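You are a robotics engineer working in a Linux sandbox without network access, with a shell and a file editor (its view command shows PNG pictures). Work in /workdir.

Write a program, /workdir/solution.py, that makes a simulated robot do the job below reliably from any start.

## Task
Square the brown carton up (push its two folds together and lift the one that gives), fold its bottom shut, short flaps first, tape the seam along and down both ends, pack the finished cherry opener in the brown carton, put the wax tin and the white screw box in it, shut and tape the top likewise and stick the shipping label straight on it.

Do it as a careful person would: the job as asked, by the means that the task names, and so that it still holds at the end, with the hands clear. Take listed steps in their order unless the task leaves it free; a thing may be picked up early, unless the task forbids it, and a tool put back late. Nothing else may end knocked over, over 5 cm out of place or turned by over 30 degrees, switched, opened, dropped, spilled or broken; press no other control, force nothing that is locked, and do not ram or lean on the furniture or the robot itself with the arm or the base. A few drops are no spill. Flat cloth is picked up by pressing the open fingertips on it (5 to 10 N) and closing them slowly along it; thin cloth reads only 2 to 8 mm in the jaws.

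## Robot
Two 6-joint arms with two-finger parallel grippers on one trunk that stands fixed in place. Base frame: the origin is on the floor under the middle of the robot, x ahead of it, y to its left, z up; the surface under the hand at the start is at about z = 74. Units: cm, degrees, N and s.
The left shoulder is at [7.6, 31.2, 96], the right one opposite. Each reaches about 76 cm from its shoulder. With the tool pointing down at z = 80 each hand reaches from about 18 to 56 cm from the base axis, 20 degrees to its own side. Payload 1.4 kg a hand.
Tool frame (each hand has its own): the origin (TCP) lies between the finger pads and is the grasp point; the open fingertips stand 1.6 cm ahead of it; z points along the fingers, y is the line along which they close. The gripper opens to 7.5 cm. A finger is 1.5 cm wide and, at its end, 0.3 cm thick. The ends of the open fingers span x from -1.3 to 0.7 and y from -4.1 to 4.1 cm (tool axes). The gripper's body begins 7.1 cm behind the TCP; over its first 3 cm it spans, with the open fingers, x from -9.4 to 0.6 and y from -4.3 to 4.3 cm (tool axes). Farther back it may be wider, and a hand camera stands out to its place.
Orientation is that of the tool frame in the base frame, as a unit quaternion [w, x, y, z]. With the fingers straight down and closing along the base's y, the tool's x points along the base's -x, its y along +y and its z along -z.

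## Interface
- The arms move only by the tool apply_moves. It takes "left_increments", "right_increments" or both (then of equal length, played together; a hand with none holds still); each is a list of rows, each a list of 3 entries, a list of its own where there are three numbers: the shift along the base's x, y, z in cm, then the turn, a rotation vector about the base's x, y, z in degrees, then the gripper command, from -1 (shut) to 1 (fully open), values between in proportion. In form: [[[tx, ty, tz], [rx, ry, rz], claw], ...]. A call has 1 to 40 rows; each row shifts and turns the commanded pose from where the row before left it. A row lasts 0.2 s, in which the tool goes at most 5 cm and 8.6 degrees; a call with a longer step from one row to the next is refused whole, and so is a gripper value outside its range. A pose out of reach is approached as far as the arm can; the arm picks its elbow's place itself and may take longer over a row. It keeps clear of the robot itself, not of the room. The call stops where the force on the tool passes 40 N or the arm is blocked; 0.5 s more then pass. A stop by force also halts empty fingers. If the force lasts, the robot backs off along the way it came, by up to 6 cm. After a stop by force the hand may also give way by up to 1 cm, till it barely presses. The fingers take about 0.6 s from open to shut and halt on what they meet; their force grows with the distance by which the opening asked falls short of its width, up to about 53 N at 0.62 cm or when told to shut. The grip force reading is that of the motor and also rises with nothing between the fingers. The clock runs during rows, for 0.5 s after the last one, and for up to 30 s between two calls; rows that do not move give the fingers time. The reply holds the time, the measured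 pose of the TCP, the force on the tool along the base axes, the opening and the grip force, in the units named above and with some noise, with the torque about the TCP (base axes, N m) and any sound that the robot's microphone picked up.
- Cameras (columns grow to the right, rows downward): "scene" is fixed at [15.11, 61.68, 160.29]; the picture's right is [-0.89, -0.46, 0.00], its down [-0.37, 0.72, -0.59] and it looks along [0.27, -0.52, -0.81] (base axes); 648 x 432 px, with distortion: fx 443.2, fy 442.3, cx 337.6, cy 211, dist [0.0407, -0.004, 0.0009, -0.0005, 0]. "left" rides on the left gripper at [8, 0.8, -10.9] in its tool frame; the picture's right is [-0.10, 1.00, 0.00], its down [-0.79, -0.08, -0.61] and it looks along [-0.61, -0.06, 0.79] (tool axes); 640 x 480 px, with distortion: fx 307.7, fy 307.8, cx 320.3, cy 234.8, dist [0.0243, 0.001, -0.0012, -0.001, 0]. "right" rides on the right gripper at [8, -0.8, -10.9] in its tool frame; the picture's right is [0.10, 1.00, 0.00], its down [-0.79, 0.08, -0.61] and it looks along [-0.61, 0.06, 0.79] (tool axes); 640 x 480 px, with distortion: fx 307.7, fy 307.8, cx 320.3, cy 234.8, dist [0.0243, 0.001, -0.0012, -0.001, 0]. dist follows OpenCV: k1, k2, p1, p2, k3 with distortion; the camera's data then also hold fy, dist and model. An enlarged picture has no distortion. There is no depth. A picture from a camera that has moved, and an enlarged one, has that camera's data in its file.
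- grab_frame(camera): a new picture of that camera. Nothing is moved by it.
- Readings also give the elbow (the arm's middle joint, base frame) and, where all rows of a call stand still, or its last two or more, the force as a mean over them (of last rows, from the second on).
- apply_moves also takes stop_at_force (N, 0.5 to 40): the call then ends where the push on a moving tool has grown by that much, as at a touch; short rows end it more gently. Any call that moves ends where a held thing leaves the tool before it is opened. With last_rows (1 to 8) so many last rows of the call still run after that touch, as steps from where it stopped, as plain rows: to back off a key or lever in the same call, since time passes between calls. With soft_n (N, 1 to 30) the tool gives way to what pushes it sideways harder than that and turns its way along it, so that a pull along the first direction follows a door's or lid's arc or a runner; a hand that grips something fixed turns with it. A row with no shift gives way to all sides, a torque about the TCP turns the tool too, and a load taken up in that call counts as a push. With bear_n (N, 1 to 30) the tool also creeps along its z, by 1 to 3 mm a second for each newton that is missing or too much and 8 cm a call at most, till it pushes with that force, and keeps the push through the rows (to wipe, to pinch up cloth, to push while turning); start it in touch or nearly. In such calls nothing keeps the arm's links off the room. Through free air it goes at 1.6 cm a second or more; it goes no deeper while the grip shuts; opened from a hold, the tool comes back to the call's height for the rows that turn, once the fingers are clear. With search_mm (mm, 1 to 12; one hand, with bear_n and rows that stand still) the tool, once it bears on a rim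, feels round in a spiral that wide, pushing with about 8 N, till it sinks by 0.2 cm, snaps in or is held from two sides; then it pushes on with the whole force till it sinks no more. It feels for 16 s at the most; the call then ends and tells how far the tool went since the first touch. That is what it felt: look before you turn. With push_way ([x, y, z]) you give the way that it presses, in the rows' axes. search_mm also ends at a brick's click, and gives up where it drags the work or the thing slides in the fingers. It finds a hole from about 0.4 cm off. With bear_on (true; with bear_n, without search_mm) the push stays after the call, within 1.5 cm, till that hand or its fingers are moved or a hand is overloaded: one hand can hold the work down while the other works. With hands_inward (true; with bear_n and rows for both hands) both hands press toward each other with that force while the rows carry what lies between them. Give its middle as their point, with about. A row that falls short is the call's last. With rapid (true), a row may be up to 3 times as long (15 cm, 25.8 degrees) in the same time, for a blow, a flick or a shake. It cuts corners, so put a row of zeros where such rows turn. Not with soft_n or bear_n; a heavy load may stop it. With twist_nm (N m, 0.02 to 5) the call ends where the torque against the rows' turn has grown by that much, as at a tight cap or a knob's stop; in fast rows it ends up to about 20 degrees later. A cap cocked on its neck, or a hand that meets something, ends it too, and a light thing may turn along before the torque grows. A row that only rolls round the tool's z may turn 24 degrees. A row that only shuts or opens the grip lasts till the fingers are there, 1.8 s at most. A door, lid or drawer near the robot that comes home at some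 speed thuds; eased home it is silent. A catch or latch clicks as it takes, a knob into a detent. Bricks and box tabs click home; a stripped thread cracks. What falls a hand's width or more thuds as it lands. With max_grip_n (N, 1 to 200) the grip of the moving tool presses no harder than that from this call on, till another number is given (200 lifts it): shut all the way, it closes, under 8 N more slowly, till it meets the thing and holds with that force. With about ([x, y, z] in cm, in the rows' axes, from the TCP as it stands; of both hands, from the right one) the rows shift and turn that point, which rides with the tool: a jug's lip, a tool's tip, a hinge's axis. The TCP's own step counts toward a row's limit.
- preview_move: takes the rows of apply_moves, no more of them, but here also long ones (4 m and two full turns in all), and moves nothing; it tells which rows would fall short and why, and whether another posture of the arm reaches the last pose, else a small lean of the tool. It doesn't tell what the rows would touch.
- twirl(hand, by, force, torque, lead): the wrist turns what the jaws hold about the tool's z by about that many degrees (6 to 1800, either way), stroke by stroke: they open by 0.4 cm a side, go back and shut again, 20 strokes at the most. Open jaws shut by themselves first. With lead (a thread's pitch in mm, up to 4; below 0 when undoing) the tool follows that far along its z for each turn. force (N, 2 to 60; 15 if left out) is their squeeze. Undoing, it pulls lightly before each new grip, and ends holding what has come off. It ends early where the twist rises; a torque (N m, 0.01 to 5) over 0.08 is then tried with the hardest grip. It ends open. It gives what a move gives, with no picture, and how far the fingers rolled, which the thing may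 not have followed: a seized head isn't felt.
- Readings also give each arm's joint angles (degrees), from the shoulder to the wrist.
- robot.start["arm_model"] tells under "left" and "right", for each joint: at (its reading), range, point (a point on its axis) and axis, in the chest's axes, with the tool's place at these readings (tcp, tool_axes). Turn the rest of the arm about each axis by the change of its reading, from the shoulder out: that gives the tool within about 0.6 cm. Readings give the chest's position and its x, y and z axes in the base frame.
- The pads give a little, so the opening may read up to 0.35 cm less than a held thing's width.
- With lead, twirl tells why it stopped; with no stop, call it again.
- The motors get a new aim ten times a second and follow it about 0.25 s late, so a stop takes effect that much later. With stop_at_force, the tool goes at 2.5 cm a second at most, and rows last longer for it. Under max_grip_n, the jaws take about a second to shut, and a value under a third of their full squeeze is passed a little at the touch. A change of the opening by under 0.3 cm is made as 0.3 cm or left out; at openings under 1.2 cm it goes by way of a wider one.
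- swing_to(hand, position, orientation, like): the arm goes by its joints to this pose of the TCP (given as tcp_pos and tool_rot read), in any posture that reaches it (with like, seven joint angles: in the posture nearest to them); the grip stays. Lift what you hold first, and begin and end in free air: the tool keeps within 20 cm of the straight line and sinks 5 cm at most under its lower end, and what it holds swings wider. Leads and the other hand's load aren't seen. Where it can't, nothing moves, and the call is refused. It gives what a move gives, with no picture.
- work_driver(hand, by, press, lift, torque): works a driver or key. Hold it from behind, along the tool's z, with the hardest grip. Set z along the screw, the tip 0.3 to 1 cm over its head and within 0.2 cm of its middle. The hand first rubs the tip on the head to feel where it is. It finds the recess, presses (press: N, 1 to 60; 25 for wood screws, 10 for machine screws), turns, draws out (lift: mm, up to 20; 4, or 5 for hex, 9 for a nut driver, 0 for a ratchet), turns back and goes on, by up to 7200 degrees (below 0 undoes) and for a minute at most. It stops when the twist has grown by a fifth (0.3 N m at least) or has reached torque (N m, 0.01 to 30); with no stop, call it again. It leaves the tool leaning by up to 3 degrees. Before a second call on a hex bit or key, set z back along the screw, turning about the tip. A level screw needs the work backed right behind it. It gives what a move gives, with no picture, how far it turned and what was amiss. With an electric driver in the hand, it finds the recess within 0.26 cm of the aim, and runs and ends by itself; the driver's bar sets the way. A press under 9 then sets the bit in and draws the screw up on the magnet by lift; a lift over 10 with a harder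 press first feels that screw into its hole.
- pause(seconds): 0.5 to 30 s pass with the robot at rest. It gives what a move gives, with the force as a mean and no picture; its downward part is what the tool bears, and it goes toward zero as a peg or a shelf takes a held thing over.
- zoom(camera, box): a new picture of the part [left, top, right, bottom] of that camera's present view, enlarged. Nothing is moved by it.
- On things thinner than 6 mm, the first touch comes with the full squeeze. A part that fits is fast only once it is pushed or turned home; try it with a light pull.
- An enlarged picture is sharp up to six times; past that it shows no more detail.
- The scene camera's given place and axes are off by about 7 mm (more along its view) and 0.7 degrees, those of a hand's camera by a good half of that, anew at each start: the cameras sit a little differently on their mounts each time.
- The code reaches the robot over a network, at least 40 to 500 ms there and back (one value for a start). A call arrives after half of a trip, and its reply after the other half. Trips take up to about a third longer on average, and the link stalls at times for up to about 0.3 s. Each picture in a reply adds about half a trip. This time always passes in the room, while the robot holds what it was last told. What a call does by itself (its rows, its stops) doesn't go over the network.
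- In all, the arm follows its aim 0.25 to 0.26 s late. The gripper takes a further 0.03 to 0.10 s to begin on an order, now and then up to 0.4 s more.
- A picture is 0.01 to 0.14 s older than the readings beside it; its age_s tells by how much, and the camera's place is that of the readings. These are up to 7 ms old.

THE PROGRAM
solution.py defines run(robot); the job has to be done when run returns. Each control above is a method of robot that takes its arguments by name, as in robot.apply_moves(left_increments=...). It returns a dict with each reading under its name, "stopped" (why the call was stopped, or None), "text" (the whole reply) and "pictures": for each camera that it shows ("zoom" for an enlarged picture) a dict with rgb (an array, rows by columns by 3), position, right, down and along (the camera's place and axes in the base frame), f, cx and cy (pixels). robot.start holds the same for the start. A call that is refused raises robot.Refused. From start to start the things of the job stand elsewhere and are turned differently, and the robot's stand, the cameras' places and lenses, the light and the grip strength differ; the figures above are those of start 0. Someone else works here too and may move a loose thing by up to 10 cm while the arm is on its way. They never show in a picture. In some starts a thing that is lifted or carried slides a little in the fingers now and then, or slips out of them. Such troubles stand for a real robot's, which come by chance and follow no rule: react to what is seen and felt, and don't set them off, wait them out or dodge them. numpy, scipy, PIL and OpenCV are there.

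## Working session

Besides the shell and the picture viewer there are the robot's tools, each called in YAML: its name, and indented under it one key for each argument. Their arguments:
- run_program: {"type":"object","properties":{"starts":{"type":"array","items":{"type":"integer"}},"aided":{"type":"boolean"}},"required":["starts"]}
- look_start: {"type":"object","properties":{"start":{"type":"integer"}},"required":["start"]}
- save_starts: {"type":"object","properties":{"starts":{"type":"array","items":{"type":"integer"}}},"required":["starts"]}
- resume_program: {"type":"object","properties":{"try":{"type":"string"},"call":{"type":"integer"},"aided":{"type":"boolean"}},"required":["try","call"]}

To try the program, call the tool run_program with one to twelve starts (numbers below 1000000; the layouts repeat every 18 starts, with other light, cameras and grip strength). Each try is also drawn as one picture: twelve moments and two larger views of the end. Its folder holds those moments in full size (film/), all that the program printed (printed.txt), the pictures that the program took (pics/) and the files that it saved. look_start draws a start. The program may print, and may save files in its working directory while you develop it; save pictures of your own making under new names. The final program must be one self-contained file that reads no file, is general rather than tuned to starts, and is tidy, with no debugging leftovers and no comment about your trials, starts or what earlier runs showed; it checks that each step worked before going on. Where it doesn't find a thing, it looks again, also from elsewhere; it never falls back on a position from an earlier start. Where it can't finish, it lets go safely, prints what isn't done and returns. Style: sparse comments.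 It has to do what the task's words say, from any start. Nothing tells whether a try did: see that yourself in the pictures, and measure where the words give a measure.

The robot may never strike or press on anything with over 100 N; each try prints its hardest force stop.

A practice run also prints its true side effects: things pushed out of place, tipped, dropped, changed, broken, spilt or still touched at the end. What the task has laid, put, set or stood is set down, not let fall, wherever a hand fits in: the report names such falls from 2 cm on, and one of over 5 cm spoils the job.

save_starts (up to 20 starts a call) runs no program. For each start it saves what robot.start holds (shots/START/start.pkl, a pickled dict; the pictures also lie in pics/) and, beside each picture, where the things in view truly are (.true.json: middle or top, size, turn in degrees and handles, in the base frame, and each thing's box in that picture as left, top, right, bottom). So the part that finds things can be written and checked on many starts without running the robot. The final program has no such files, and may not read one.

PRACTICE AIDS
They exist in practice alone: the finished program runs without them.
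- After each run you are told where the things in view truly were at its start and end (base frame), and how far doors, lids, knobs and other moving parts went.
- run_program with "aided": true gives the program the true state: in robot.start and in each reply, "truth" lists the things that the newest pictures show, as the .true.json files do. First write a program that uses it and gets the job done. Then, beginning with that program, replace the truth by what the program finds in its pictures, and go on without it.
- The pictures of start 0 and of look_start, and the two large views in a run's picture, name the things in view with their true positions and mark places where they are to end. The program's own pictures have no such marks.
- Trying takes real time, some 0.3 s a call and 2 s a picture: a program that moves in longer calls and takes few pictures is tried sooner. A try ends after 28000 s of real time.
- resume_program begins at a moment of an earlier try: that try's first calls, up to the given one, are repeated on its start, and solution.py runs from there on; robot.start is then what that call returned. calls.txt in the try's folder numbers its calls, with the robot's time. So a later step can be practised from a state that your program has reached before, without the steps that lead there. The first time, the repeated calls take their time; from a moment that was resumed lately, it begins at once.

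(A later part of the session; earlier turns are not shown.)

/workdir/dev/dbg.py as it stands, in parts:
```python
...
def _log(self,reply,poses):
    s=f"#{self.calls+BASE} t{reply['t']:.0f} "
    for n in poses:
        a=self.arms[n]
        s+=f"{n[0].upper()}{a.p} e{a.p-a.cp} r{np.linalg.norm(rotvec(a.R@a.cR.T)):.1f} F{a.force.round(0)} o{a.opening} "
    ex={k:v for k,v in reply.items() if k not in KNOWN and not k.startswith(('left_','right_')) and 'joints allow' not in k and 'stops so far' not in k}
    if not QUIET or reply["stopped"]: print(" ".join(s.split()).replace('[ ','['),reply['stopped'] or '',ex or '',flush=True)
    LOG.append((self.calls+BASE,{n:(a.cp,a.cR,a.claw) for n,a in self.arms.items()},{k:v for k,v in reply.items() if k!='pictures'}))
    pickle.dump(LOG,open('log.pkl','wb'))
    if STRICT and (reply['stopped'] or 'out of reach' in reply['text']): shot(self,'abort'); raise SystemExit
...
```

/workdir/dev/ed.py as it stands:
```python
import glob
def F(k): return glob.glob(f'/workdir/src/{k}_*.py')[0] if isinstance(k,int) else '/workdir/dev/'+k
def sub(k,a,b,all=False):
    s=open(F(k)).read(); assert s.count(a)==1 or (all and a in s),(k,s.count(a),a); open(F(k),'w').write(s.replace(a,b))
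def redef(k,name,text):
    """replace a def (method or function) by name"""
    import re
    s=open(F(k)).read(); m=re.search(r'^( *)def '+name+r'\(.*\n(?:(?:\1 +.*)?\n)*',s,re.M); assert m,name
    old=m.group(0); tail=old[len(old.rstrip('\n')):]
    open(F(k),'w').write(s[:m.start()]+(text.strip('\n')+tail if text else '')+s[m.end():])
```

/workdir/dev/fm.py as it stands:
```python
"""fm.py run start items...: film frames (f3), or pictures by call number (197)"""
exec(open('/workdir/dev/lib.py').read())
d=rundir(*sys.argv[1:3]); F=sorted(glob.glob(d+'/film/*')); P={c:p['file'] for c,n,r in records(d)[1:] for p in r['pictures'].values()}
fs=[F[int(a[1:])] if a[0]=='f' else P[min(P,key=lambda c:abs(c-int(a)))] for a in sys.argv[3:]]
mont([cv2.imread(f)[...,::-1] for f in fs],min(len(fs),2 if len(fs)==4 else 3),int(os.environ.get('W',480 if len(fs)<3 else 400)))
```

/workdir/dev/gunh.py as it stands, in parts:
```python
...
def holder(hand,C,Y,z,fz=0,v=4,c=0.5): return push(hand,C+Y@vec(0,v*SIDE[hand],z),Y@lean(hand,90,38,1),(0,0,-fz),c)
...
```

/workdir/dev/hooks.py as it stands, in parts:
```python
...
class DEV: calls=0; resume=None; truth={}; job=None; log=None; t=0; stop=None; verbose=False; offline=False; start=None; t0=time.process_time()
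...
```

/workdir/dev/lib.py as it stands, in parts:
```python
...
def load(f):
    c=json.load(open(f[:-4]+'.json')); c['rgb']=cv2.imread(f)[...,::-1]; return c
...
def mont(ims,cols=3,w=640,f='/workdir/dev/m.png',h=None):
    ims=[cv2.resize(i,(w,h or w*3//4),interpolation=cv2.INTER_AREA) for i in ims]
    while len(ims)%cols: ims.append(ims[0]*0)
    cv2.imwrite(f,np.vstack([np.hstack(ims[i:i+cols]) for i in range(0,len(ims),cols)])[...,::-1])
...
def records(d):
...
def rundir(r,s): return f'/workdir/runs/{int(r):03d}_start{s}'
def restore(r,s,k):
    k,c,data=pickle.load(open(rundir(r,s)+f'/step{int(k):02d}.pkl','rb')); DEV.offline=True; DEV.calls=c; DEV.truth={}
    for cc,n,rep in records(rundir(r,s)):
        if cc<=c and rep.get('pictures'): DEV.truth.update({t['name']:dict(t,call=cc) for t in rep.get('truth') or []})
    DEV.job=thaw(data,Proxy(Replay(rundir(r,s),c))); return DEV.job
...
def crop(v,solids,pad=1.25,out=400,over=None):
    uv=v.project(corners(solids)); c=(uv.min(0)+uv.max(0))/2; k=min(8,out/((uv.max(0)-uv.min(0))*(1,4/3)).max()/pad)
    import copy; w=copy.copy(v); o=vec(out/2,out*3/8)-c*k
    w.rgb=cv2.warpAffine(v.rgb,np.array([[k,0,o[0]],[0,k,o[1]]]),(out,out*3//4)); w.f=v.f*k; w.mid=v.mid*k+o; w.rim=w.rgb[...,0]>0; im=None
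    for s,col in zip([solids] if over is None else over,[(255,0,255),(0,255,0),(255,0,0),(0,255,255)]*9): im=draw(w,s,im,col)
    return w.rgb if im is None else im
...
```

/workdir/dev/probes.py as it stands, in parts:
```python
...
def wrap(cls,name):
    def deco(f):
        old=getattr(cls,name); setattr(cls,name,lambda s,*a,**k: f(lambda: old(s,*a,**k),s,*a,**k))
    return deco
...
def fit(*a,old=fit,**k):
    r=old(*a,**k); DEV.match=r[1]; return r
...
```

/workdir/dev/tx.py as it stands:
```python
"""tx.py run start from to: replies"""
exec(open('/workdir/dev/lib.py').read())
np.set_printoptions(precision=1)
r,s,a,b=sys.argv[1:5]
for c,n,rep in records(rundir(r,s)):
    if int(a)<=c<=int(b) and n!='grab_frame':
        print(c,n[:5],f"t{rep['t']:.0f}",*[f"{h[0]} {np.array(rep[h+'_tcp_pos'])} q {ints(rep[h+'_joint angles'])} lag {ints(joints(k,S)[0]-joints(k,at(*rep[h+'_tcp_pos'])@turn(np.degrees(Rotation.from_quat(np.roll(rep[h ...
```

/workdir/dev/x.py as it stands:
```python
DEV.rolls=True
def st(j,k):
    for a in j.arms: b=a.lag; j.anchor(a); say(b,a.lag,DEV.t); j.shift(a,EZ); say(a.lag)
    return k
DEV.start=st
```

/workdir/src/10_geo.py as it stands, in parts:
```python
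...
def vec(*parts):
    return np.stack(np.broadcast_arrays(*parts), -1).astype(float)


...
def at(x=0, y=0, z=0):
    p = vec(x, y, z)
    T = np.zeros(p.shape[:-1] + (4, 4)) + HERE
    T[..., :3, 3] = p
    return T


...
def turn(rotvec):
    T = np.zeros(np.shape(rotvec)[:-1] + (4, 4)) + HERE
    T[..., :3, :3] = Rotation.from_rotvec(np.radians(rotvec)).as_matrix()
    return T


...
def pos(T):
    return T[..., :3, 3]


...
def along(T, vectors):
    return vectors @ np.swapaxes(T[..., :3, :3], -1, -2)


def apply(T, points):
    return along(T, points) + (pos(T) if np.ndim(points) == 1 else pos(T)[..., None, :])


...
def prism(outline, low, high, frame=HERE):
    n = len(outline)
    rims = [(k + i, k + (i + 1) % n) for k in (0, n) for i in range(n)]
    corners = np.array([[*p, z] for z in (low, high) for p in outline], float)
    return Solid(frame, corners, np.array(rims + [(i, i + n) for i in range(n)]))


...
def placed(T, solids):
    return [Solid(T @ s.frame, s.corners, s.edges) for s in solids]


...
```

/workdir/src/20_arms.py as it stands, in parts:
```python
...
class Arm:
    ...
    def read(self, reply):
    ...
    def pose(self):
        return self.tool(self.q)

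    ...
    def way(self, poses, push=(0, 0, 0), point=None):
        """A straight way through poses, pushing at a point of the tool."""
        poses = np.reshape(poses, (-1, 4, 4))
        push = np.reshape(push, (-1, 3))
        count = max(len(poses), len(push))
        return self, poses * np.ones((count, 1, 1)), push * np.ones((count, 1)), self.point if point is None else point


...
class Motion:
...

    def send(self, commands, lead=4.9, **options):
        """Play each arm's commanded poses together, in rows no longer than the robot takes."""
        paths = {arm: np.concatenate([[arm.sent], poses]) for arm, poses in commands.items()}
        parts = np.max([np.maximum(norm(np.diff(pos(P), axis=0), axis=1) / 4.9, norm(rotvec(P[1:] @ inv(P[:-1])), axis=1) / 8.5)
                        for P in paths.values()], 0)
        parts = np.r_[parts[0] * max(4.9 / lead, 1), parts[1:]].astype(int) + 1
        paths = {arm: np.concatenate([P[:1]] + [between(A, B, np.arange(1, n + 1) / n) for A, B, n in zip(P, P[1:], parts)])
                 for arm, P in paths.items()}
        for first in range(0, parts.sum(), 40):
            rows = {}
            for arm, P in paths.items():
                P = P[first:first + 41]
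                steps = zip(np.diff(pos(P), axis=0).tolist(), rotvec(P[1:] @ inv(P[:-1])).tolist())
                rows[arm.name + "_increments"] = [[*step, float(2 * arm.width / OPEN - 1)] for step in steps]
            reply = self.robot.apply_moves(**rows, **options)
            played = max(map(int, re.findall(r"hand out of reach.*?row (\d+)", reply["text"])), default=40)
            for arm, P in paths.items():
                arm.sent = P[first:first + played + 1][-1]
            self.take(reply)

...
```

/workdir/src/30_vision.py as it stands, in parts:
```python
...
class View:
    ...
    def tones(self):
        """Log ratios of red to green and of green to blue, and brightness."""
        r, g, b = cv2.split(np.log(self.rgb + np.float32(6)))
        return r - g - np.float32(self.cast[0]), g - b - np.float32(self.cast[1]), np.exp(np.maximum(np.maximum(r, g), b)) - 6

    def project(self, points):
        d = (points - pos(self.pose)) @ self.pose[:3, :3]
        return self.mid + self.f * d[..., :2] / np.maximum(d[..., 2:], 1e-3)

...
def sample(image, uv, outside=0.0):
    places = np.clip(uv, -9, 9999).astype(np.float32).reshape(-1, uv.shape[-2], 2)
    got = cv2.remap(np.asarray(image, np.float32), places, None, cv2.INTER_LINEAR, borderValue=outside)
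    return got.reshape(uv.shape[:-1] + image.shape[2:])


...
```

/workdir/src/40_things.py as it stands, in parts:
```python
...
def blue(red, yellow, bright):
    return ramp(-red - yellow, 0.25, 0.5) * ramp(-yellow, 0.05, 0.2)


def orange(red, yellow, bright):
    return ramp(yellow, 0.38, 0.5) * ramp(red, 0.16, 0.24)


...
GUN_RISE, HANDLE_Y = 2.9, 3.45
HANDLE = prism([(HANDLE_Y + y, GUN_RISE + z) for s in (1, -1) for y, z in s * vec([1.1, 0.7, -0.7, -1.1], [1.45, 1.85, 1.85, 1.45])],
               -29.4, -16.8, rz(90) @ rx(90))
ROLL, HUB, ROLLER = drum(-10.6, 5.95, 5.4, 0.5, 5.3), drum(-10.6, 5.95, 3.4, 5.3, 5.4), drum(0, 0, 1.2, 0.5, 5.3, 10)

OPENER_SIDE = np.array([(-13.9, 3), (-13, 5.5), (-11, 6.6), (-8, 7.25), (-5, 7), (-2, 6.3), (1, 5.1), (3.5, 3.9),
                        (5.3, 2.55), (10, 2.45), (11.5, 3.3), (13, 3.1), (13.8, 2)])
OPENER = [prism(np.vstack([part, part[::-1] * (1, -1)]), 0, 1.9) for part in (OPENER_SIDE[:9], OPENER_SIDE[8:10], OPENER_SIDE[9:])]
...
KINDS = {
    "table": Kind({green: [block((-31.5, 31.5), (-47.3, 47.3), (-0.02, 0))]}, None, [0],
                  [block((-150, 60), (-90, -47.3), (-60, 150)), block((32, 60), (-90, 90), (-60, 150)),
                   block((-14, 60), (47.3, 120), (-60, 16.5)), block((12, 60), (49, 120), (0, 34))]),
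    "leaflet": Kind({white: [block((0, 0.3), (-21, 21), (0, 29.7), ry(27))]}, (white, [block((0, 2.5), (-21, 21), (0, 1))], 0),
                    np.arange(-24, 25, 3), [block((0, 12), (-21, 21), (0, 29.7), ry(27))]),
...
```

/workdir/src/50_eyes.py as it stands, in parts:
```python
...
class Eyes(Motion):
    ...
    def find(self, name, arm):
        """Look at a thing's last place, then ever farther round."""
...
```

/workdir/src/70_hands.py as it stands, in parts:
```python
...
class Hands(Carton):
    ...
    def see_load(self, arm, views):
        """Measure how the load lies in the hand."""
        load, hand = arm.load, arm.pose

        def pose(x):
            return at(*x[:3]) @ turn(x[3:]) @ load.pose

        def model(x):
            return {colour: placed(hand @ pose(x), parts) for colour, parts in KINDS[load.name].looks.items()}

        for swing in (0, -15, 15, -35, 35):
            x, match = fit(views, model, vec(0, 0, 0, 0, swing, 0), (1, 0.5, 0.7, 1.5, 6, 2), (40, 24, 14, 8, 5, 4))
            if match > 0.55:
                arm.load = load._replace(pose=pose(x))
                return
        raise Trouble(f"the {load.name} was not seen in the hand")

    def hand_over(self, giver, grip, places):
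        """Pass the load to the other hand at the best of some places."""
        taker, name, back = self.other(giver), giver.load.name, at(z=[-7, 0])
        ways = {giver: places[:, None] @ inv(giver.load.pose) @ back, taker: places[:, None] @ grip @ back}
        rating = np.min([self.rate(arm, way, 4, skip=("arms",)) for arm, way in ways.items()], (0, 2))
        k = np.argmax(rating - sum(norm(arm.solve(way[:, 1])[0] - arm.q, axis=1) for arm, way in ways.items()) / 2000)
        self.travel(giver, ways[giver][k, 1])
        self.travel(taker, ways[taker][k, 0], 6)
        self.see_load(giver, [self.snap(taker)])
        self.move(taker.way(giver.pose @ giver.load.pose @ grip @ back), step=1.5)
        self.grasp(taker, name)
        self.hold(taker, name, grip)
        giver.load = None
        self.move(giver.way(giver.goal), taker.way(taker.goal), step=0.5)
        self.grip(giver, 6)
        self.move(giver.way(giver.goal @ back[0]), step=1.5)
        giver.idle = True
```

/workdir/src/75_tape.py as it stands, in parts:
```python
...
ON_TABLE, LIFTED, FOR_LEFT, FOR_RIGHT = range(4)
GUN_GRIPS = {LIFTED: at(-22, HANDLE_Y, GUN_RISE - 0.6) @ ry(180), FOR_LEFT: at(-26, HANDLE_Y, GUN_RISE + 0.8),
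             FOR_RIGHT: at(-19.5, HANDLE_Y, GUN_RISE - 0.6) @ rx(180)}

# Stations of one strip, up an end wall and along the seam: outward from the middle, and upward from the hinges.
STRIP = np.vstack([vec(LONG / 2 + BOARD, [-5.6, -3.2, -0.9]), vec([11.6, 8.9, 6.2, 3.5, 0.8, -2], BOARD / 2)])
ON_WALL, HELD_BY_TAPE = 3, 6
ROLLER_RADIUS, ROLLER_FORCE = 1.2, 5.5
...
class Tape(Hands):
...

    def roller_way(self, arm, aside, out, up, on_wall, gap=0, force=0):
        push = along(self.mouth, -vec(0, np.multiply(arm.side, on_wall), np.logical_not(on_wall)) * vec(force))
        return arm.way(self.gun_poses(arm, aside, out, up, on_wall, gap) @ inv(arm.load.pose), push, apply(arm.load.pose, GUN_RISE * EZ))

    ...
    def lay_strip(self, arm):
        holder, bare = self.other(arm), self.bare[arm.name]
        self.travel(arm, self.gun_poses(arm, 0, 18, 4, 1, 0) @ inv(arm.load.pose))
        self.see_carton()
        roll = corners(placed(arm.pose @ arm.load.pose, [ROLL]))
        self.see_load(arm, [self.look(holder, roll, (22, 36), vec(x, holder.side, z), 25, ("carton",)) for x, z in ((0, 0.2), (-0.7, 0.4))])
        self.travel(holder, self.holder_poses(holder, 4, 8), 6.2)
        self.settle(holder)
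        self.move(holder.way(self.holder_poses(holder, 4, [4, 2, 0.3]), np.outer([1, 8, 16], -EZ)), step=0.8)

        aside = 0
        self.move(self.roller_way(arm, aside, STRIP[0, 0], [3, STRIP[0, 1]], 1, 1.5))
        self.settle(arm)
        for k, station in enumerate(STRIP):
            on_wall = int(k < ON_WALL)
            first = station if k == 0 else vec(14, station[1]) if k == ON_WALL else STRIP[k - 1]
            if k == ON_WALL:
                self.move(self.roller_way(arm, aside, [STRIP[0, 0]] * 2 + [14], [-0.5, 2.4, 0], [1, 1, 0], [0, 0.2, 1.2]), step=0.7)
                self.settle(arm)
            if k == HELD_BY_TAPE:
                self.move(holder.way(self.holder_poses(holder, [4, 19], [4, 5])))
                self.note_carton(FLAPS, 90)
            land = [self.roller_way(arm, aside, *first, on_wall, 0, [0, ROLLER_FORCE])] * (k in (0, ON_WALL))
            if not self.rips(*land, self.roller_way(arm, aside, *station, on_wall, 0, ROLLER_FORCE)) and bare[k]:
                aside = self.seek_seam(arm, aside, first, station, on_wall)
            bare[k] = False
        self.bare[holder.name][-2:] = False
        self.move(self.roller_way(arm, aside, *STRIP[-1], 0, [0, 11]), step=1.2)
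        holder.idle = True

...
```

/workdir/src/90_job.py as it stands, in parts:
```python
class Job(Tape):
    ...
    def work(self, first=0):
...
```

```bash
cd /workdir && dev/py dev/tx.py 66 14 203 210; cat > /tmp/t.py <<'E'
exec(open('/workdir/dev/lib.py').read())
for c,n,rep in records(rundir(66,14)):
    if c in(204,205): print(rep['text'][rep['text'].find('stops so'):][:500], pos(rep['sent'][0]))
E
dev/py /tmp/t.py; dev/py dev/fm.py 66 14 212 214 216
```

```text
203 apply t378 l [ 17.7  -0.7 121.6] q 50 -39 0 134 -9 36 -88 lag 0 0 0 0 0 0 F -1 0 0 o2.18 g57 | r [ 24.5  -0.5 119.2] q 30 -20 0 126 -13 32 92 lag 0 -1 -2 -5 0 -1 F 1 -1 -3 o2.18 g57 |  
204 apply t381 l [ 17.7  -0.7 121.1] q 50 -39 0 135 -9 36 -87 lag 0 -1 -2 -8 0 6 F 0 2 0 o2.18 g57 | r [ 24.6  -0.5 118.3] q 30 -19 0 126 -11 32 93 lag 0 0 -1 -1 0 -1 F 0 -1 -2 o2.18 g57 | stopped in row 12 (left hand): the arm was blocked; the commanded pose is now the measured one 
205 apply t385 l [ 17.9  -0.9 119.1] q 50 -39 0 135 -6 37 -85 lag 0 -2 -2 -11 0 6 F 1 0 0 o2.18 g57 | r [ 24.6  -0.4 117.3] q 30 -19 0 127 -9 32 93 lag 0 0 -1 -2 0 0 F -1 -1 -2 o5.2 g1 | stopped in row 12 (left hand): the arm was blocked; the commanded pose is now the measured one 
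206 apply t387 l [ 17.6   2.5 122. ] q 42 -44 0 134 -3 28 -87 lag 0 -2 -2 -1 0 4 F 0 -1 -6 o2.18 g58 | r [ 24.6  -0.4 117.7] q 30 -19 0 127 -11 32 93 lag 0 0 0 2 0 0 F 0 1 -1 o5.18 g0 |  
207 swing t388 l [ 17.6   2.4 121.9] q 42 -44 0 134 -3 28 -87 lag 0 -1 -2 -7 0 5 F 0 -1 -3 o2.18 g57 | r [ 24.6  -0.4 117.8] q 30 -19 0 127 -11 32 93 lag 0 0 0 2 0 0 F 0 0 -2 o5.18 g0 |  
208 apply t390 l [ 17.6   2.4 121.9] q 42 -44 0 134 -3 28 -87 lag 0 -1 -2 -7 0 5 F -1 0 -4 o2.18 g57 | r [ 25.3  -3.8 120.5] q 22 -22 0 124 -8 25 93 lag 0 0 1 2 1 -1 F 0 0 -2 o5.18 g0 |  
209 swing t391 l [ 17.6   2.4 121.9] q 42 -44 0 134 -3 28 -87 lag 0 -1 -2 -7 0 5 F 0 0 -4 o2.18 g56 | r [ 25.3  -3.8 120.4] q 22 -22 0 124 -8 25 93 lag 0 0 0 0 0 0 F 0 0 0 o5.18 g0 |  
210 apply t395 l [ 35.8  21.7 126.3] q 33 -38 0 112 11 122 -2 lag 0 -1 -2 -4 0 0 F -1 0 -6 o2.18 g57 | r [ 25.3  -3.8 120.5] q 22 -22 0 124 -8 25 93 lag 0 0 0 0 0 0 F 0 -1 0 o5.18 g0 |  
stops so far: 1
stopped in row 12 (left hand): the arm was blocked; the commanded pose is now the measured one [ 16.7   0.5 126.8]
stops so far: 2
stopped in row 12 (left hand): the arm was blocked; the commanded pose is now the measured one [ 16.9   0.4 126.3]
```

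View /workdir/dev/m.png

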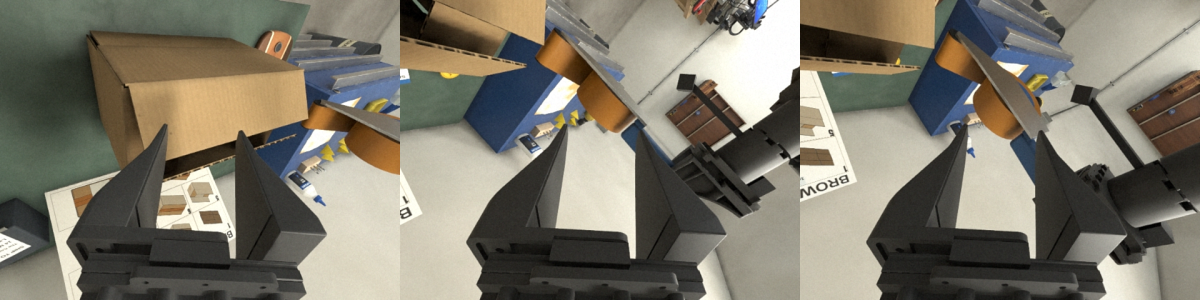

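```bash
cd /workdir && cat > /tmp/e.py <<'E'
import sys; sys.path.insert(0,'/workdir/dev')
from ed import *
sub(70,'''            return {colour: placed(hand @ pose(x), parts) for colour, parts in KINDS[load.name].looks.items()}
''','''            return {colour: placed(hand @ pose(x), parts) for colour, parts in looks.items()}
''')
sub(70,'''        load, hand = arm.load, arm.pose
''','''        load, hand = arm.load, arm.pose
        looks = {blue: [HANDLE], orange: [ROLL, ROLLER]} if load.name == "gun" else KINDS[load.name].looks
''')
sub(75,"vec(x, holder.side, z), 25, (\"carton\",)) for x, z in ((0, 0.2), (-0.7, 0.4))]","vec(x * arm.side, holder.side, 0.3), 20, (\"carton\",)) for x in (0.15, 0.7)]")
sub(20,'''        for first in range(0, parts.sum(), 40):
            rows = {}
            for arm, P in paths.items():
                P = P[first:first + 41]
''','''        for first in range(0, parts.sum(), batch):
            rows = {}
            for arm, P in paths.items():
                P = P[first:first + batch + 1]
''')
sub(20,'default=40)','default=batch)')
sub(20,'lead=4.9, **options','lead=4.9, batch=40, **options')
sub(70,'taker.way(taker.goal), step=0.5)','taker.way(taker.goal), step=0.7, batch=3)')
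E
python3 /tmp/e.py; cat > /tmp/t.py <<'E'
exec(open('/workdir/dev/lib.py').read())
j=restore(66,14,5); ims=[]
@wrap(Job,'see_load')
def _(go,s,arm,views):
    try: go()
    except Trouble: print('fail',DEV.match)
    G=arm.pose@arm.load.pose
    for v in views: ims.append(crop(v,placed(G,[HANDLE,ROLL,ROLLER] if len(views)>1 else [HANDLE]),over=[placed(G,[HANDLE]),placed(G,[ROLL,ROLLER])]))
    if len(ims)>2: raise SystemExit
try: j.work(5)
except SystemExit: pass
mont(ims,3,400)
E
dev/py /tmp/t.py | grep -E "load|fail"
```

```text
#201 load r [-0.2 0.2 0.1] [0.4 0.5 -0.1] m0.99 roller [8.1 -5.8 22.3] e [0.3 -0.9 -0.2]
fail 0.007142857142857143
```

View /workdir/dev/m.png

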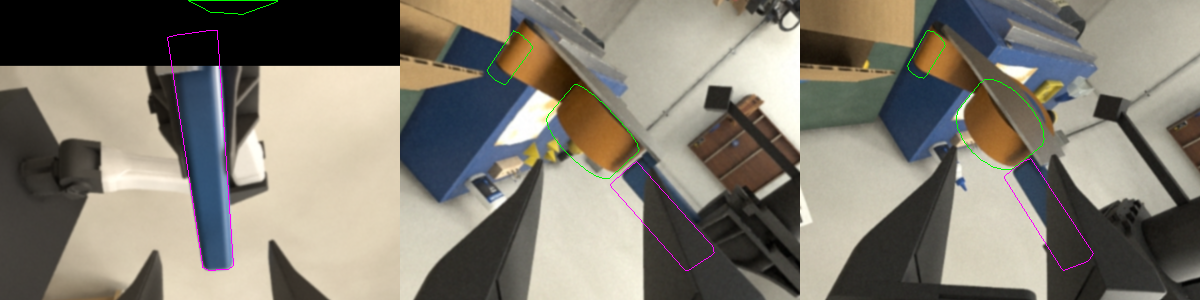

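```bash
cd /workdir && cat >> dev/lib.py <<'E'
def gather(r,s,k,upto=9999):
    """replay a step and keep every view, with copies of the job's state at that time"""
    import copy
    global say
    j=restore(r,s,k); V={}; old=Job.snap; keep=say; say=lambda *a: None
    def snap(s,a):
        v=old(s,a); V[DEV.calls]=v; v.place=dict(s.place); v.state=None if s.state is None else s.state.copy(); v.turns=s.turns; v.loads=[(a.pose,a.load) for a in s.arms]; v.truth=dict(DEV.truth)
        if DEV.calls>=upto: raise SystemExit
        return v
    Job.snap=snap
    try: j.work(k)
    except SystemExit: pass
    Job.snap=old; say=keep; return j,V
def rectify(v,T,xs,ys,k=20,step=2):
    X,Y=np.meshgrid(np.arange(*xs,1/k),np.arange(ys[1],ys[0],-1/k)); im=sample(v.rgb,v.project(apply(T,vec(X,Y,0)))).astype(np.uint8).copy()
    for x in range(xs[0],xs[1],step):
        for y in range(ys[0],ys[1],step): cv2.circle(im,((x-xs[0])*k,(ys[1]-y)*k),2 if x%10==0 and y%10==0 else 1,(255,255,0) if x*y==0 else (255,0,0),-1)
    return im
def show(im): cv2.imwrite('/workdir/dev/m.png',im[...,::-1])
E
cat > /tmp/t.py <<'E'
exec(open('/workdir/dev/lib.py').read())
j,V=gather(66,14,5,192)
show(rectify(V[190],V[192].place['gun']@at(z=.3),(-22,4),(-4,14)))
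E
dev/py /tmp/t.py
```

```text
(no output)
```

View /workdir/dev/m.png

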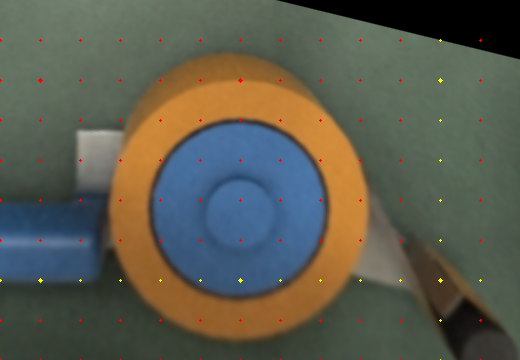

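```bash
cd /workdir && cat > /tmp/t.py <<'E'
exec(open('/workdir/dev/lib.py').read())
j,V=gather(66,14,5,216); hand,load=V[216].loads[0]; views=[V[214],V[216]]
LEADER=prism([(-6.3,9.1),(-6.4,9),(-1.1,-.5),(-1,-.4)],.5,5.3)
for looks in ({blue:[HANDLE],orange:[ROLL,ROLLER]},{blue:[HANDLE],orange:[ROLL,ROLLER,LEADER]}):
    pose=lambda x: at(*x[:3])@turn(x[3:])@load.pose
    model=lambda x:{c:placed(hand@pose(x),p) for c,p in looks.items()}
    for n in (1,3,6):
        x,m=fit(views,model,np.zeros(6),(1,.5,.7,1.5,6,2),(40,24,14,8,5,4)[:n]); print(x,m)
ims=[]
for v in views:
    S=model(x); v.rgb=(v.rgb*(1-.5*v.hidden[...,None])).astype(np.uint8); ims.append(crop(v,S[blue]+S[orange],over=list(S.values())))
    v.rgb=(vec(orange(*v.tones()),0,blue(*v.tones()))*255).astype(np.uint8)
ims.append(crop(v,S[blue]+S[orange],over=[]))
mont(ims,3,400)
E
dev/py /tmp/t.py
```

```text
[ 0.2  0.3 -0.5  0.3  0.8  0.9] 0.7566371681415929
[ 0.1  0.4 -0.8  0.1  0.6  0.2] 0.6666666666666666
[-0.1  0.1 -1.1 -0.9  0.5  0.2] 0.5339366515837104
[ 0.2  0.3 -0.4  0.4  1.1  0.7] 0.8669064748201439
[ 0.1  0.4 -0.8  0.2  0.7  0.1] 0.7881040892193308
[-0.   0.2 -1.1 -1.2  0.6  0.2] 0.5851851851851851
```

View /workdir/dev/m.png

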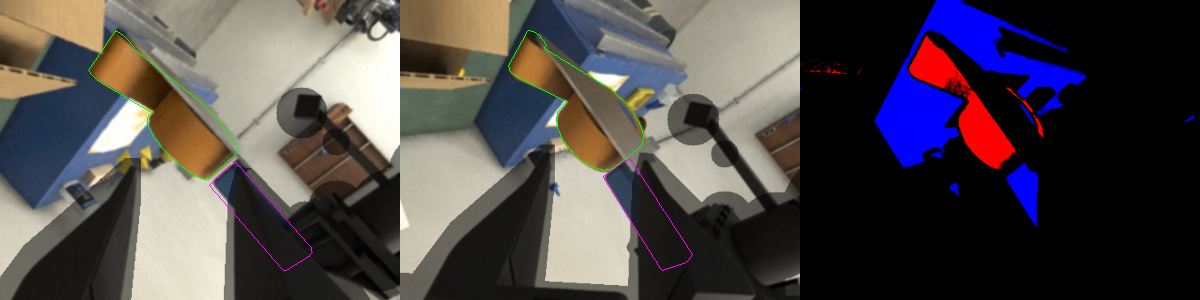

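```bash
cd /workdir && cat > /tmp/e.py <<'E'
import sys; sys.path.insert(0,'/workdir/dev')
from ed import *
sub(40,"\nOPENER_SIDE =","LEADER = prism([(-6.3, 9.1), (-6.4, 9), (-1.1, -0.5), (-1, -0.4)], 0.5, 5.3)\n\nOPENER_SIDE =")
sub(70,"[ROLL, ROLLER]","[ROLL, LEADER, ROLLER]")
sub(70,"match > 0.55","match > 0.45")
E
python3 /tmp/e.py; echo "DEV.rolls=True" > dev/x.py; python3 dev/build.py x.py from=63:14:5
```

```text
resume 063_start14 call 166
1660 lines
```

resume_program:
  try: "063_start14"
  call: 166
  aided: true

```text
start 14: the program ran to its end; ended at 569 s after 161 calls; force stops 1, the hardest at 40 N; side effects: tape gun is still touched; picture: runs/067_start14/film.png
truly, at the start (base frame, cm): brown carton middle [35.8, 0.5, 74.2], turned -96.0 degrees; finished cherry opener middle [40.0, 30.8, 76.0], turned 174.0 degrees; brown carton inside top [30.3, 1.1, 82.6], turned -96.0 degrees; wax tin middle [60.0, 28.8, 75.1], turned -141.0 degrees; white screw box middle [63.5, 18.6, 75.0], turned 111.0 degrees; shipping label middle [63.3, -39.1, 81.5], turned -77.0 degrees; brown carton back wall middle [34.0, -15.9, 75.1], turned to 178.0 degrees (shut 90.0, open 0.0); brown carton back bottom flap middle [23.8, -14.8, 75.1], turned to 0.0 degrees (shut 90.0, open 0.0); brown carton front bottom flap middle [25.6, 1.6, 74.2], turned to 0.0 degrees (shut 90.0, open 0.0); brown carton back top flap middle [44.1, -17.0, 75.1], turned to 0.0 degrees (shut 90.0, open 0.0); brown carton left wall middle [36.5, 7.2, 74.9], turned to 2.0 degrees (shut 90.0, open 0.0); brown carton front top flap middle [46.0, -0.6, 74.2], turned to 0.0 degrees (shut 90.0, open 0.0); brown carton left bottom flap middle [26.7, 8.3, 74.9], turned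 to 0.0 degrees (shut 90.0, open 0.0); brown carton left top flap middle [46.3, 6.1, 74.9], turned to 0.0 degrees (shut 90.0, open 0.0); wax rag middle [53.5, 59.3, 90.1], its own corners [[42.7, 69.8, 90.1], [42.8, 49.1, 90.1], [63.7, 49.1, 90.1], [63.6, 69.9, 90.1]], 100% lying open; blue tape gun middle [40.4, -42.6, 76.9], turned 10.0 degrees
truly, at the end (base frame, cm): brown carton middle [27.9, 1.5, 88.4], turned -91.0 degrees; finished cherry opener middle [40.0, 30.8, 76.0], turned 174.0 degrees; brown carton inside top [36.3, 1.3, 93.9], turned -91.0 degrees; wax tin middle [60.0, 28.8, 75.1], turned -141.0 degrees; white screw box middle [63.5, 18.6, 75.0], turned 111.0 degrees; shipping label middle [63.3, -39.1, 81.5], turned -77.0 degrees; blue tape gun middle [22.0, -1.1, 111.6], turned -16.0 degrees; brown carton front bottom flap middle [32.1, 1.4, 94.4], turned to 90.6 degrees (shut 90.0, open 0.0); brown carton back bottom flap middle [40.6, 0.7, 94.4], turned to 90.5 degrees (shut 90.0, open 0.0); brown carton left bottom flap middle [36.4, 12.1, 93.4], turned to 98.6 degrees (shut 90.0, open 0.0); brown carton left wall middle [36.7, 16.2, 88.4], turned to 88.3 degrees (shut 90.0, open 0.0); brown carton front top flap middle [27.9, 1.5, 78.1], turned to -0.4 degrees (shut 90.0, open 0.0)
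truly, parts that move: brown carton back wall turns from 90 (shut) to 0 (open) degrees: 178 at the start, 90.6 to 178 on the way, 91.8 at the end; brown carton back bottom flap turns from 90 (shut) to 0 (open) degrees: 0 at the start, 0 to 90.5 on the way, 90.5 at the end; brown carton front bottom flap turns from 90 (shut) to 0 (open) degrees: 0 at the start, 0 to 90.6 on the way, 90.6 at the end; brown carton back top flap turns from 90 (shut) to 0 (open) degrees: 0 at the start, 0 to 0.4 on the way, 0.4 at the end; brown carton left wall turns from 90 (shut) to 0 (open) degrees: 2 at the start, 2 to 89.4 on the way, 88.3 at the end; brown carton front top flap turns from 90 (shut) to 0 (open) degrees: 0 at the start, -2.1 to 1.3 on the way, -0.4 at the end; brown carton left bottom flap turns from 90 (shut) to 0 (open) degrees: 0 at the start, 0 to 98.6 on the way, 98.6 at the end; brown carton left top flap turns from 90 (shut) to 0 (open) degrees: 0 at the start, 0 to 0 on the way, 0 at the end
```

```bash
cd /workdir && dev/pr - . 70
```

```text
--- 067_start14
== 5 tape the bottom #166 t306 cpu0
#174 see k1 [37.4 -0.4 -2.4] 90 55 92 53 93 d [-0. -0.1 -0.1] m0.86/3 | e [0.4 0.1 -0.4] 89 53 97 53 97 tilt 90
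#174 tape _________ _________
#184 see k1 [36.1 2. 1.5] 88 52 92 52 93 d [0.1 -0. 1.5] m0.90/1 | e [0. 0. 0.6] 88 53 97 53 97 tilt 90
#186 locate gun 0.4,-0.0,1
#188 locate gun 0.2,-0.2,0
#197 load r [-0.2 0.1 -0. ] [-0. 0.8 -0. ] m1.00 roller [7.9 -5.5 22.6] e [0.3 -0.8 -0.2]
#207 see k1 [36.4 2. 1.2] 88 54 92 53 93 d [0.2 0. -0.3] m0.91/1 | e [0.3 0.1 0.3] 88 53 97 53 97 tilt 90
#211 load l [0. -0.2 -1.3] [0.1 0.9 0.3] m0.53 roller [-2.2 18.6 4.2] e [0.1 0.2 -0.2]
#219 True goal [-0. 16.6 -5.6] roller [-0. 16.4 -5.4] e [-0.1 -0. -0.4] 0 -6 0
#221 True goal [-0. 16.6 -3.2] roller [0.1 16.5 -3. ] e [-0.2 -0.1 -0.3] 0 -6 1
#223 True goal [-0. 16.6 -0.9] roller [-0.1 16.5 -0.8] e [0. -0.2 -0.3] -1 -5 1
#229 True goal [0. 11.6 1.4] roller [-0.3 13.5 1.4] e [0.1 -0.3 -0.1] -1 -1 -5
#231 True goal [0. 8.9 1.4] roller [-0. 11.1 1.4] e [-0.1 -0.3 -0.1] -2 -1 -5
#233 True goal [0. 6.2 1.4] roller [0.2 8.6 1.4] e [-0.3 -0.3 -0.1] -2 -1 -4
#236 True goal [0. 3.5 1.4] roller [0.3 5.3 1.4] e [-0.2 -0.3 -0. ] -2 -1 -5
#238 True goal [0. 0.8 1.4] roller [0.2 2.7 1.4] e [-0.1 -0.3 -0. ] -2 -1 -5
#240 True goal [0. -2. 1.4] roller [0.4 -0.1 1.4] e [-0.3 -0.3 0. ] -1 -1 -6
#241 snap move<lay_strip<<lambda><_
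#241 strip left RRRRRRRRR
#244 load l [0. -0.4 0.1] [-0.1 -2.3 2.2] m0.88 roller [-4. -1.1 6.6] e [0.8 -0.3 0.1]
#251 stopped in row 5 (left hand): the force on the tool passed its limit a move<hand_over<bring_gun<tape_seam
#251 !! stopped in row 5 (left hand): the force on the tool passed its limit at 40 N (the readings are from after the stop) (hand on the other arm); the commanded pose is now the measured one move<hand_over<bring_gun<tap
#258 see k1 [36.8 2. 1.3] 88 90 90 90 90 d [0.4 0. 0.1] m0.99/1 | e [0.7 0.1 0.4] 88 91 98 90 ? tilt 90
#262 load r [3. -0.1 -0.9] [-0.1 6.1 0.1] m0.65 roller [-3.7 -19.2 1.1] e [0.6 -0.1 0.2]
#269 False goal [-0. -16.6 -5.6] roller [-0.5 -16.6 -6.2] e [0.2 0.2 0.1] -1 5 1
#271 False goal [1. -16.6 -5.6] roller [0.5 -16.7 -6.2] e [0.1 0.3 0.1] 0 6 0
#273 True goal [-1. -16.6 -5.6] roller [-1.4 -16.5 -6.3] e [-0. 0.3 0.1] 2 6 -1
#275 False goal [-1. -16.6 -3.2] roller [-1.6 -16.7 -4.2] e [0.3 0.5 0.1] -2 5 2
#276 snap, rip move<rips<<lambda><_
#277 True goal [-0. -16.6 -3.2] roller [-0.7 -16.6 -4.2] e [0.2 0.4 0.2] 0 6 0
#279 True goal [-0. -16.6 -0.9] roller [-0.4 -16.7 -1.7] e [0.1 0.5 0.1] 0 5 1
#284 True goal [-0. -11.6 1.4] roller [-0.4 -12.6 1.4] e [0.8 0.4 0.8] -1 1 -6
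#286 True goal [0. -8.9 1.4] roller [-0.3 -10.1 1.4] e [0.7 0.6 0.7] -1 1 -6
#288 True goal [-0. -6.2 1.4] roller [-0.7 -7.7 1.3] e [0.8 0.7 0.8] 0 1 -8
#291 True goal [0. -3.5 1.4] roller [-0.5 -4.2 1.4] e [0.7 0.7 0.7] 0 1 -8
#293 True goal [0. -0.8 1.4] roller [-0.5 -1.9 1.4] e [0.6 0.7 0.7] 0 1 -7
#295 True goal [-0. 2. 1.4] roller [-0.7 1.1 1.4] e [0.7 0.5 0.7] 0 0 -6
#296 snap move<lay_strip<<lambda><_
#296 strip right ..R.RRRRRRRR
#299 load r [0.5 -0.2 -0.3] [-0. -2.2 -0.8] m1.00 roller [-15.2 -2.8 2.4] e [0.5 1. 0.1]
#303 !! the gun is not between the fingers grasp<hand_over<bring_gun<tape_seam
#310 load r [-0.1 -0.1 -0.1] [-0. 0.9 -0.1] m1.02 roller [-15.9 -3.3 2.4] e [0.6 0.6 0.1]
#313 !! the gun is not between the fingers grasp<hand_over<bring_gun<tape_seam
#320 load r [0. 0. -0.1] [-0.2 0.5 0. ] m1.01 roller [-15.9 -2.8 2.4] e [0.5 0.3 0.1]
#323 !! the gun is not between the fingers grasp<hand_over<bring_gun<tape_seam
Stopped: the gun is not between the fingers. Not done: tape the bottom.
```

```bash
cd /workdir && cat > /tmp/e.py <<'E'
import sys; sys.path.insert(0,'/workdir/dev')
from ed import *
sub(75,"at(-26, HANDLE_Y, GUN_RISE + 0.8)","at(-26.6, HANDLE_Y, GUN_RISE)")
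sub(75,"at(-19.5, HANDLE_Y, GUN_RISE - 0.6)","at(-18.8, HANDLE_Y, GUN_RISE)")
sub(75,"[-5.6, -3.2, -0.9]","[-5.3, -3.1, -0.9]")
sub(75,"        push = along(self.mouth, -vec(0, np.multiply(arm.side, on_wall), np.logical_not(on_wall)) * vec(force))",
"        push = along(self.mouth, -vec(0, arm.side * np.maximum(on_wall, drag), np.logical_not(on_wall)) * vec(force))")
sub(75,"gap=0, force=0):","gap=0, force=0, drag=0):")
sub(75,"*station, on_wall, 0, ROLLER_FORCE))","*station, on_wall, 0, ROLLER_FORCE, 0.22))")
E
python3 /tmp/e.py; python3 dev/build.py x.py from=63:14:5
```

```text
resume 063_start14 call 166
1660 lines
```

resume_program:
  try: "063_start14"
  call: 166
  aided: true

```text
start 14: the program ran to its end; ended at 575 s after 165 calls; force stops 0; side effects: tape gun is still touched; picture: runs/068_start14/film.png
truly, at the start (base frame, cm): brown carton middle [35.8, 0.5, 74.2], turned -96.0 degrees; finished cherry opener middle [40.0, 30.8, 76.0], turned 174.0 degrees; brown carton inside top [30.3, 1.1, 82.6], turned -96.0 degrees; wax tin middle [60.0, 28.8, 75.1], turned -141.0 degrees; white screw box middle [63.5, 18.6, 75.0], turned 111.0 degrees; shipping label middle [63.3, -39.1, 81.5], turned -77.0 degrees; brown carton back wall middle [34.0, -15.9, 75.1], turned to 178.0 degrees (shut 90.0, open 0.0); brown carton back bottom flap middle [23.8, -14.8, 75.1], turned to 0.0 degrees (shut 90.0, open 0.0); brown carton front bottom flap middle [25.6, 1.6, 74.2], turned to 0.0 degrees (shut 90.0, open 0.0); brown carton back top flap middle [44.1, -17.0, 75.1], turned to 0.0 degrees (shut 90.0, open 0.0); brown carton left wall middle [36.5, 7.2, 74.9], turned to 2.0 degrees (shut 90.0, open 0.0); brown carton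 front top flap middle [46.0, -0.6, 74.2], turned to 0.0 degrees (shut 90.0, open 0.0); brown carton left bottom flap middle [26.7, 8.3, 74.9], turned to 0.0 degrees (shut 90.0, open 0.0); brown carton left top flap middle [46.3, 6.1, 74.9], turned to 0.0 degrees (shut 90.0, open 0.0); wax rag middle [53.5, 59.3, 90.1], its own corners [[42.7, 69.8, 90.1], [42.8, 49.1, 90.1], [63.7, 49.1, 90.1], [63.6, 69.9, 90.1]], 100% lying open; blue tape gun middle [40.4, -42.6, 76.9], turned 10.0 degrees
truly, at the end (base frame, cm): brown carton middle [26.0, 1.5, 88.4], turned -92.0 degrees; finished cherry opener middle [40.0, 30.8, 76.0], turned 174.0 degrees; brown carton inside top [34.4, 1.3, 93.9], turned -92.0 degrees; wax tin middle [60.0, 28.8, 75.1], turned -141.0 degrees; white screw box middle [63.5, 18.6, 75.0], turned 111.0 degrees; shipping label middle [63.3, -39.1, 81.5], turned -77.0 degrees; blue tape gun middle [28.1, -5.0, 120.3], turned -20.0 degrees; brown carton front bottom flap middle [30.2, 1.4, 94.4], turned to 90.5 degrees (shut 90.0, open 0.0); brown carton back bottom flap middle [38.7, 0.8, 94.4], turned to 90.5 degrees (shut 90.0, open 0.0); brown carton left bottom flap middle [34.6, 12.1, 93.6], turned to 96.8 degrees (shut 90.0, open 0.0); brown carton left wall middle [34.9, 16.3, 88.4], turned to 88.6 degrees (shut 90.0, open 0.0); brown carton front top flap middle [26.0, 1.5, 78.1], turned to -0.5 degrees (shut 90.0, open 0.0)
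truly, parts that move: brown carton back wall turns from 90 (shut) to 0 (open) degrees: 178 at the start, 90.6 to 178 on the way, 91.5 at the end; brown carton back bottom flap turns from 90 (shut) to 0 (open) degrees: 0 at the start, 0 to 90.6 on the way, 90.5 at the end; brown carton front bottom flap turns from 90 (shut) to 0 (open) degrees: 0 at the start, 0 to 90.5 on the way, 90.5 at the end; brown carton back top flap turns from 90 (shut) to 0 (open) degrees: 0 at the start, 0 to 0.6 on the way, 0.6 at the end; brown carton left wall turns from 90 (shut) to 0 (open) degrees: 2 at the start, 2 to 89.4 on the way, 88.6 at the end; brown carton front top flap turns from 90 (shut) to 0 (open) degrees: 0 at the start, -2.3 to 1.3 on the way, -0.5 at the end; brown carton left bottom flap turns from 90 (shut) to 0 (open) degrees: 0 at the start, 0 to 96.9 on the way, 96.8 at the end; brown carton left top flap turns from 90 (shut) to 0 (open) degrees: 0 at the start, 0 to 0 on the way, 0 at the end
```

```bash
cd /workdir && dev/pr - . 70 | tail -n +7
```

```text
#188 locate gun 0.2,-0.3,0
#197 load r [-0.6 0. 0. ] [0.3 0.4 0.3] m1.02 roller [6.8 -6.3 22.3] e [0.5 -0.5 -0.4]
#208 see k1 [34.2 2. 0.9] 89 53 92 53 93 d [0. 0.1 0.3] m0.83/1 | e [0.1 0.2 0.6] 88 53 97 53 97 tilt 90
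#212 load l [-0.3 0. -1.5] [0.2 -0.3 0.3] m0.59 roller [-1.3 18.8 4.3] e [0. 0.3 -0.1]
#222 True goal [-0. 16.6 -5.3] roller [0.2 16.4 -5.1] e [-0. 0.2 -0.2] -2 -5 2
#224 True goal [-0. 16.6 -3.1] roller [0.4 16.5 -3. ] e [-0.2 0.1 -0.1] -2 -5 2
#226 True goal [-0. 16.6 -0.9] roller [0.3 16.4 -0.7] e [-0.1 0.2 -0.2] -2 -5 2
#230 True goal [0. 11.6 1.4] roller [0.5 10.8 1.4] e [0. -0.2 0.5] -3 -1 -4
#232 True goal [-0. 8.9 1.4] roller [0.8 7.7 1.4] e [-0.3 -0.1 0.5] -3 -1 -4
#234 True goal [0. 6.2 1.4] roller [0.7 4.8 1.4] e [-0.1 -0.2 0.5] -3 -1 -4
#237 True goal [-0. 3.5 1.4] roller [0.6 1.5 1.4] e [-0.1 -0.2 0.6] -2 0 -5
#239 True goal [0. 0.8 1.4] roller [0.5 -1.1 1.4] e [-0.1 -0.1 0.6] -2 -1 -5
#241 True goal [0. -2. 1.4] roller [0.5 -4. 1.4] e [-0.2 -0.2 0.7] -1 0 -5
#242 snap move<lay_strip<<lambda><_
#242 strip left RRRRRRRRR
#245 load l [0.5 -0.7 0.1] [-0.7 -3.1 2.3] m0.90 roller [-1.7 -1.2 5.9] e [0.8 -0.6 0. ]
#257 see k1 [34.7 2.3 1.2] 88 90 90 90 90 d [0.4 0.3 0.3] m0.98/1 | e [0.5 0.5 0.9] 88 90 97 90 97 tilt 90
#261 load r [-0.4 -0. -0.1] [0.2 -4.3 -0.6] m0.65 roller [0.2 -19.3 4.8] e [0.6 -0. 0.1]
#269 True goal [-0. -16.6 -5.3] roller [-0.7 -17.1 -6. ] e [0.1 0.2 -0.2] 0 6 1
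#271 False goal [-0. -16.6 -3.1] roller [-0.9 -17.1 -4.1] e [0.3 0.1 -0.3] -2 5 2
#273 False goal [1. -16.6 -3.1] roller [0.2 -16.9 -4.2] e [0.1 -0.1 -0.3] -2 6 2
#275 False goal [-1. -16.6 -3.1] roller [-1.8 -16.9 -3.9] e [0.1 -0. -0.4] -1 7 1
#277 False goal [2. -16.6 -3.1] roller [1. -17. -4.] e [0.2 0. -0.3] 0 7 0
#279 True goal [-2. -16.6 -3.1] roller [-2.8 -16.9 -4. ] e [0.1 0. -0.3] -1 6 1
#281 False goal [-2. -16.6 -0.9] roller [-2.7 -17. -1.4] e [0.3 0.2 -0.2] 0 6 0
#283 False goal [-1. -16.6 -0.9] roller [-1.8 -16.9 -1.7] e [0.2 0. -0.2] -1 7 1
#285 False goal [-3. -16.6 -0.9] roller [-3.8 -16.9 -1.8] e [0.3 0.1 -0.3] -2 6 2
#287 True goal [-0. -16.6 -0.9] roller [-1. -16.8 -2. ] e [0.4 -0.1 -0.3] -2 6 2
#292 True goal [-0. -11.6 1.4] roller [-0.5 -10.9 1.4] e [0.7 0.3 0.3] 1 1 -7
#294 True goal [-0. -8.9 1.4] roller [-0.6 -8.4 1.4] e [0.7 0.5 0.3] 1 0 -6
#296 True goal [-0. -6.2 1.4] roller [-0.7 -5.6 1.4] e [0.8 0.5 0.3] 1 1 -6
#299 True goal [-0. -3.5 1.4] roller [-0.6 -2.4 1.5] e [0.8 0.3 0.3] 1 0 -5
#301 True goal [-0. -0.8 1.4] roller [-0.5 0.4 1.5] e [0.7 0.4 0.3] 0 0 -5
#303 True goal [-0. 2. 1.4] roller [-0.4 3.2 1.4] e [0.8 0.4 0.4] 0 0 -6
#304 snap move<lay_strip<<lambda><_
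#304 strip right R....R...RRRRRRR
#307 load r [0.3 -0.3 -0.1] [0.1 -1.5 -0.4] m0.93 roller [-2.7 -5.4 6.6] e [0.6 0.8 0.1]
#316 stopped in row 7 (left hand): the arm was blocked; the commanded pose travel<hand_over<bring_gun<tape_seam
#316 !! stopped in row 7 (left hand): the arm was blocked; the commanded pose is now the measured one travel<hand_over<bring_gun<tape_seam
#317 stopped in row 12 (left hand): the arm was blocked; the commanded pose move<back_off<<lambda><_
#320 stopped in row 4 (left hand): the arm was blocked; the commanded pose travel<hand_over<bring_gun<tape_seam
#320 !! stopped in row 4 (left hand): the arm was blocked; the commanded pose is now the measured one travel<hand_over<bring_gun<tape_seam
#321 stopped in row 12 (left hand): the arm was blocked; the commanded pose move<back_off<<lambda><_
#324 stopped in row 4 (left hand): the arm was blocked; the commanded pose travel<hand_over<bring_gun<tape_seam
#324 !! stopped in row 4 (left hand): the arm was blocked; the commanded pose is now the measured one travel<hand_over<bring_gun<tape_seam
#325 stopped in row 12 (left hand): the arm was blocked; the commanded pose move<back_off<<lambda><_
#328 stopped in row 5 (left hand): the arm was blocked; the commanded pose travel<hand_over<bring_gun<tape_seam
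#328 !! stopped in row 5 (left hand): the arm was blocked; the commanded pose is now the measured one travel<hand_over<bring_gun<tape_seam
Stopped: stopped in row 5 (left hand): the arm was blocked; the commanded pose is now the measured one. Not done: tape the bottom.
```

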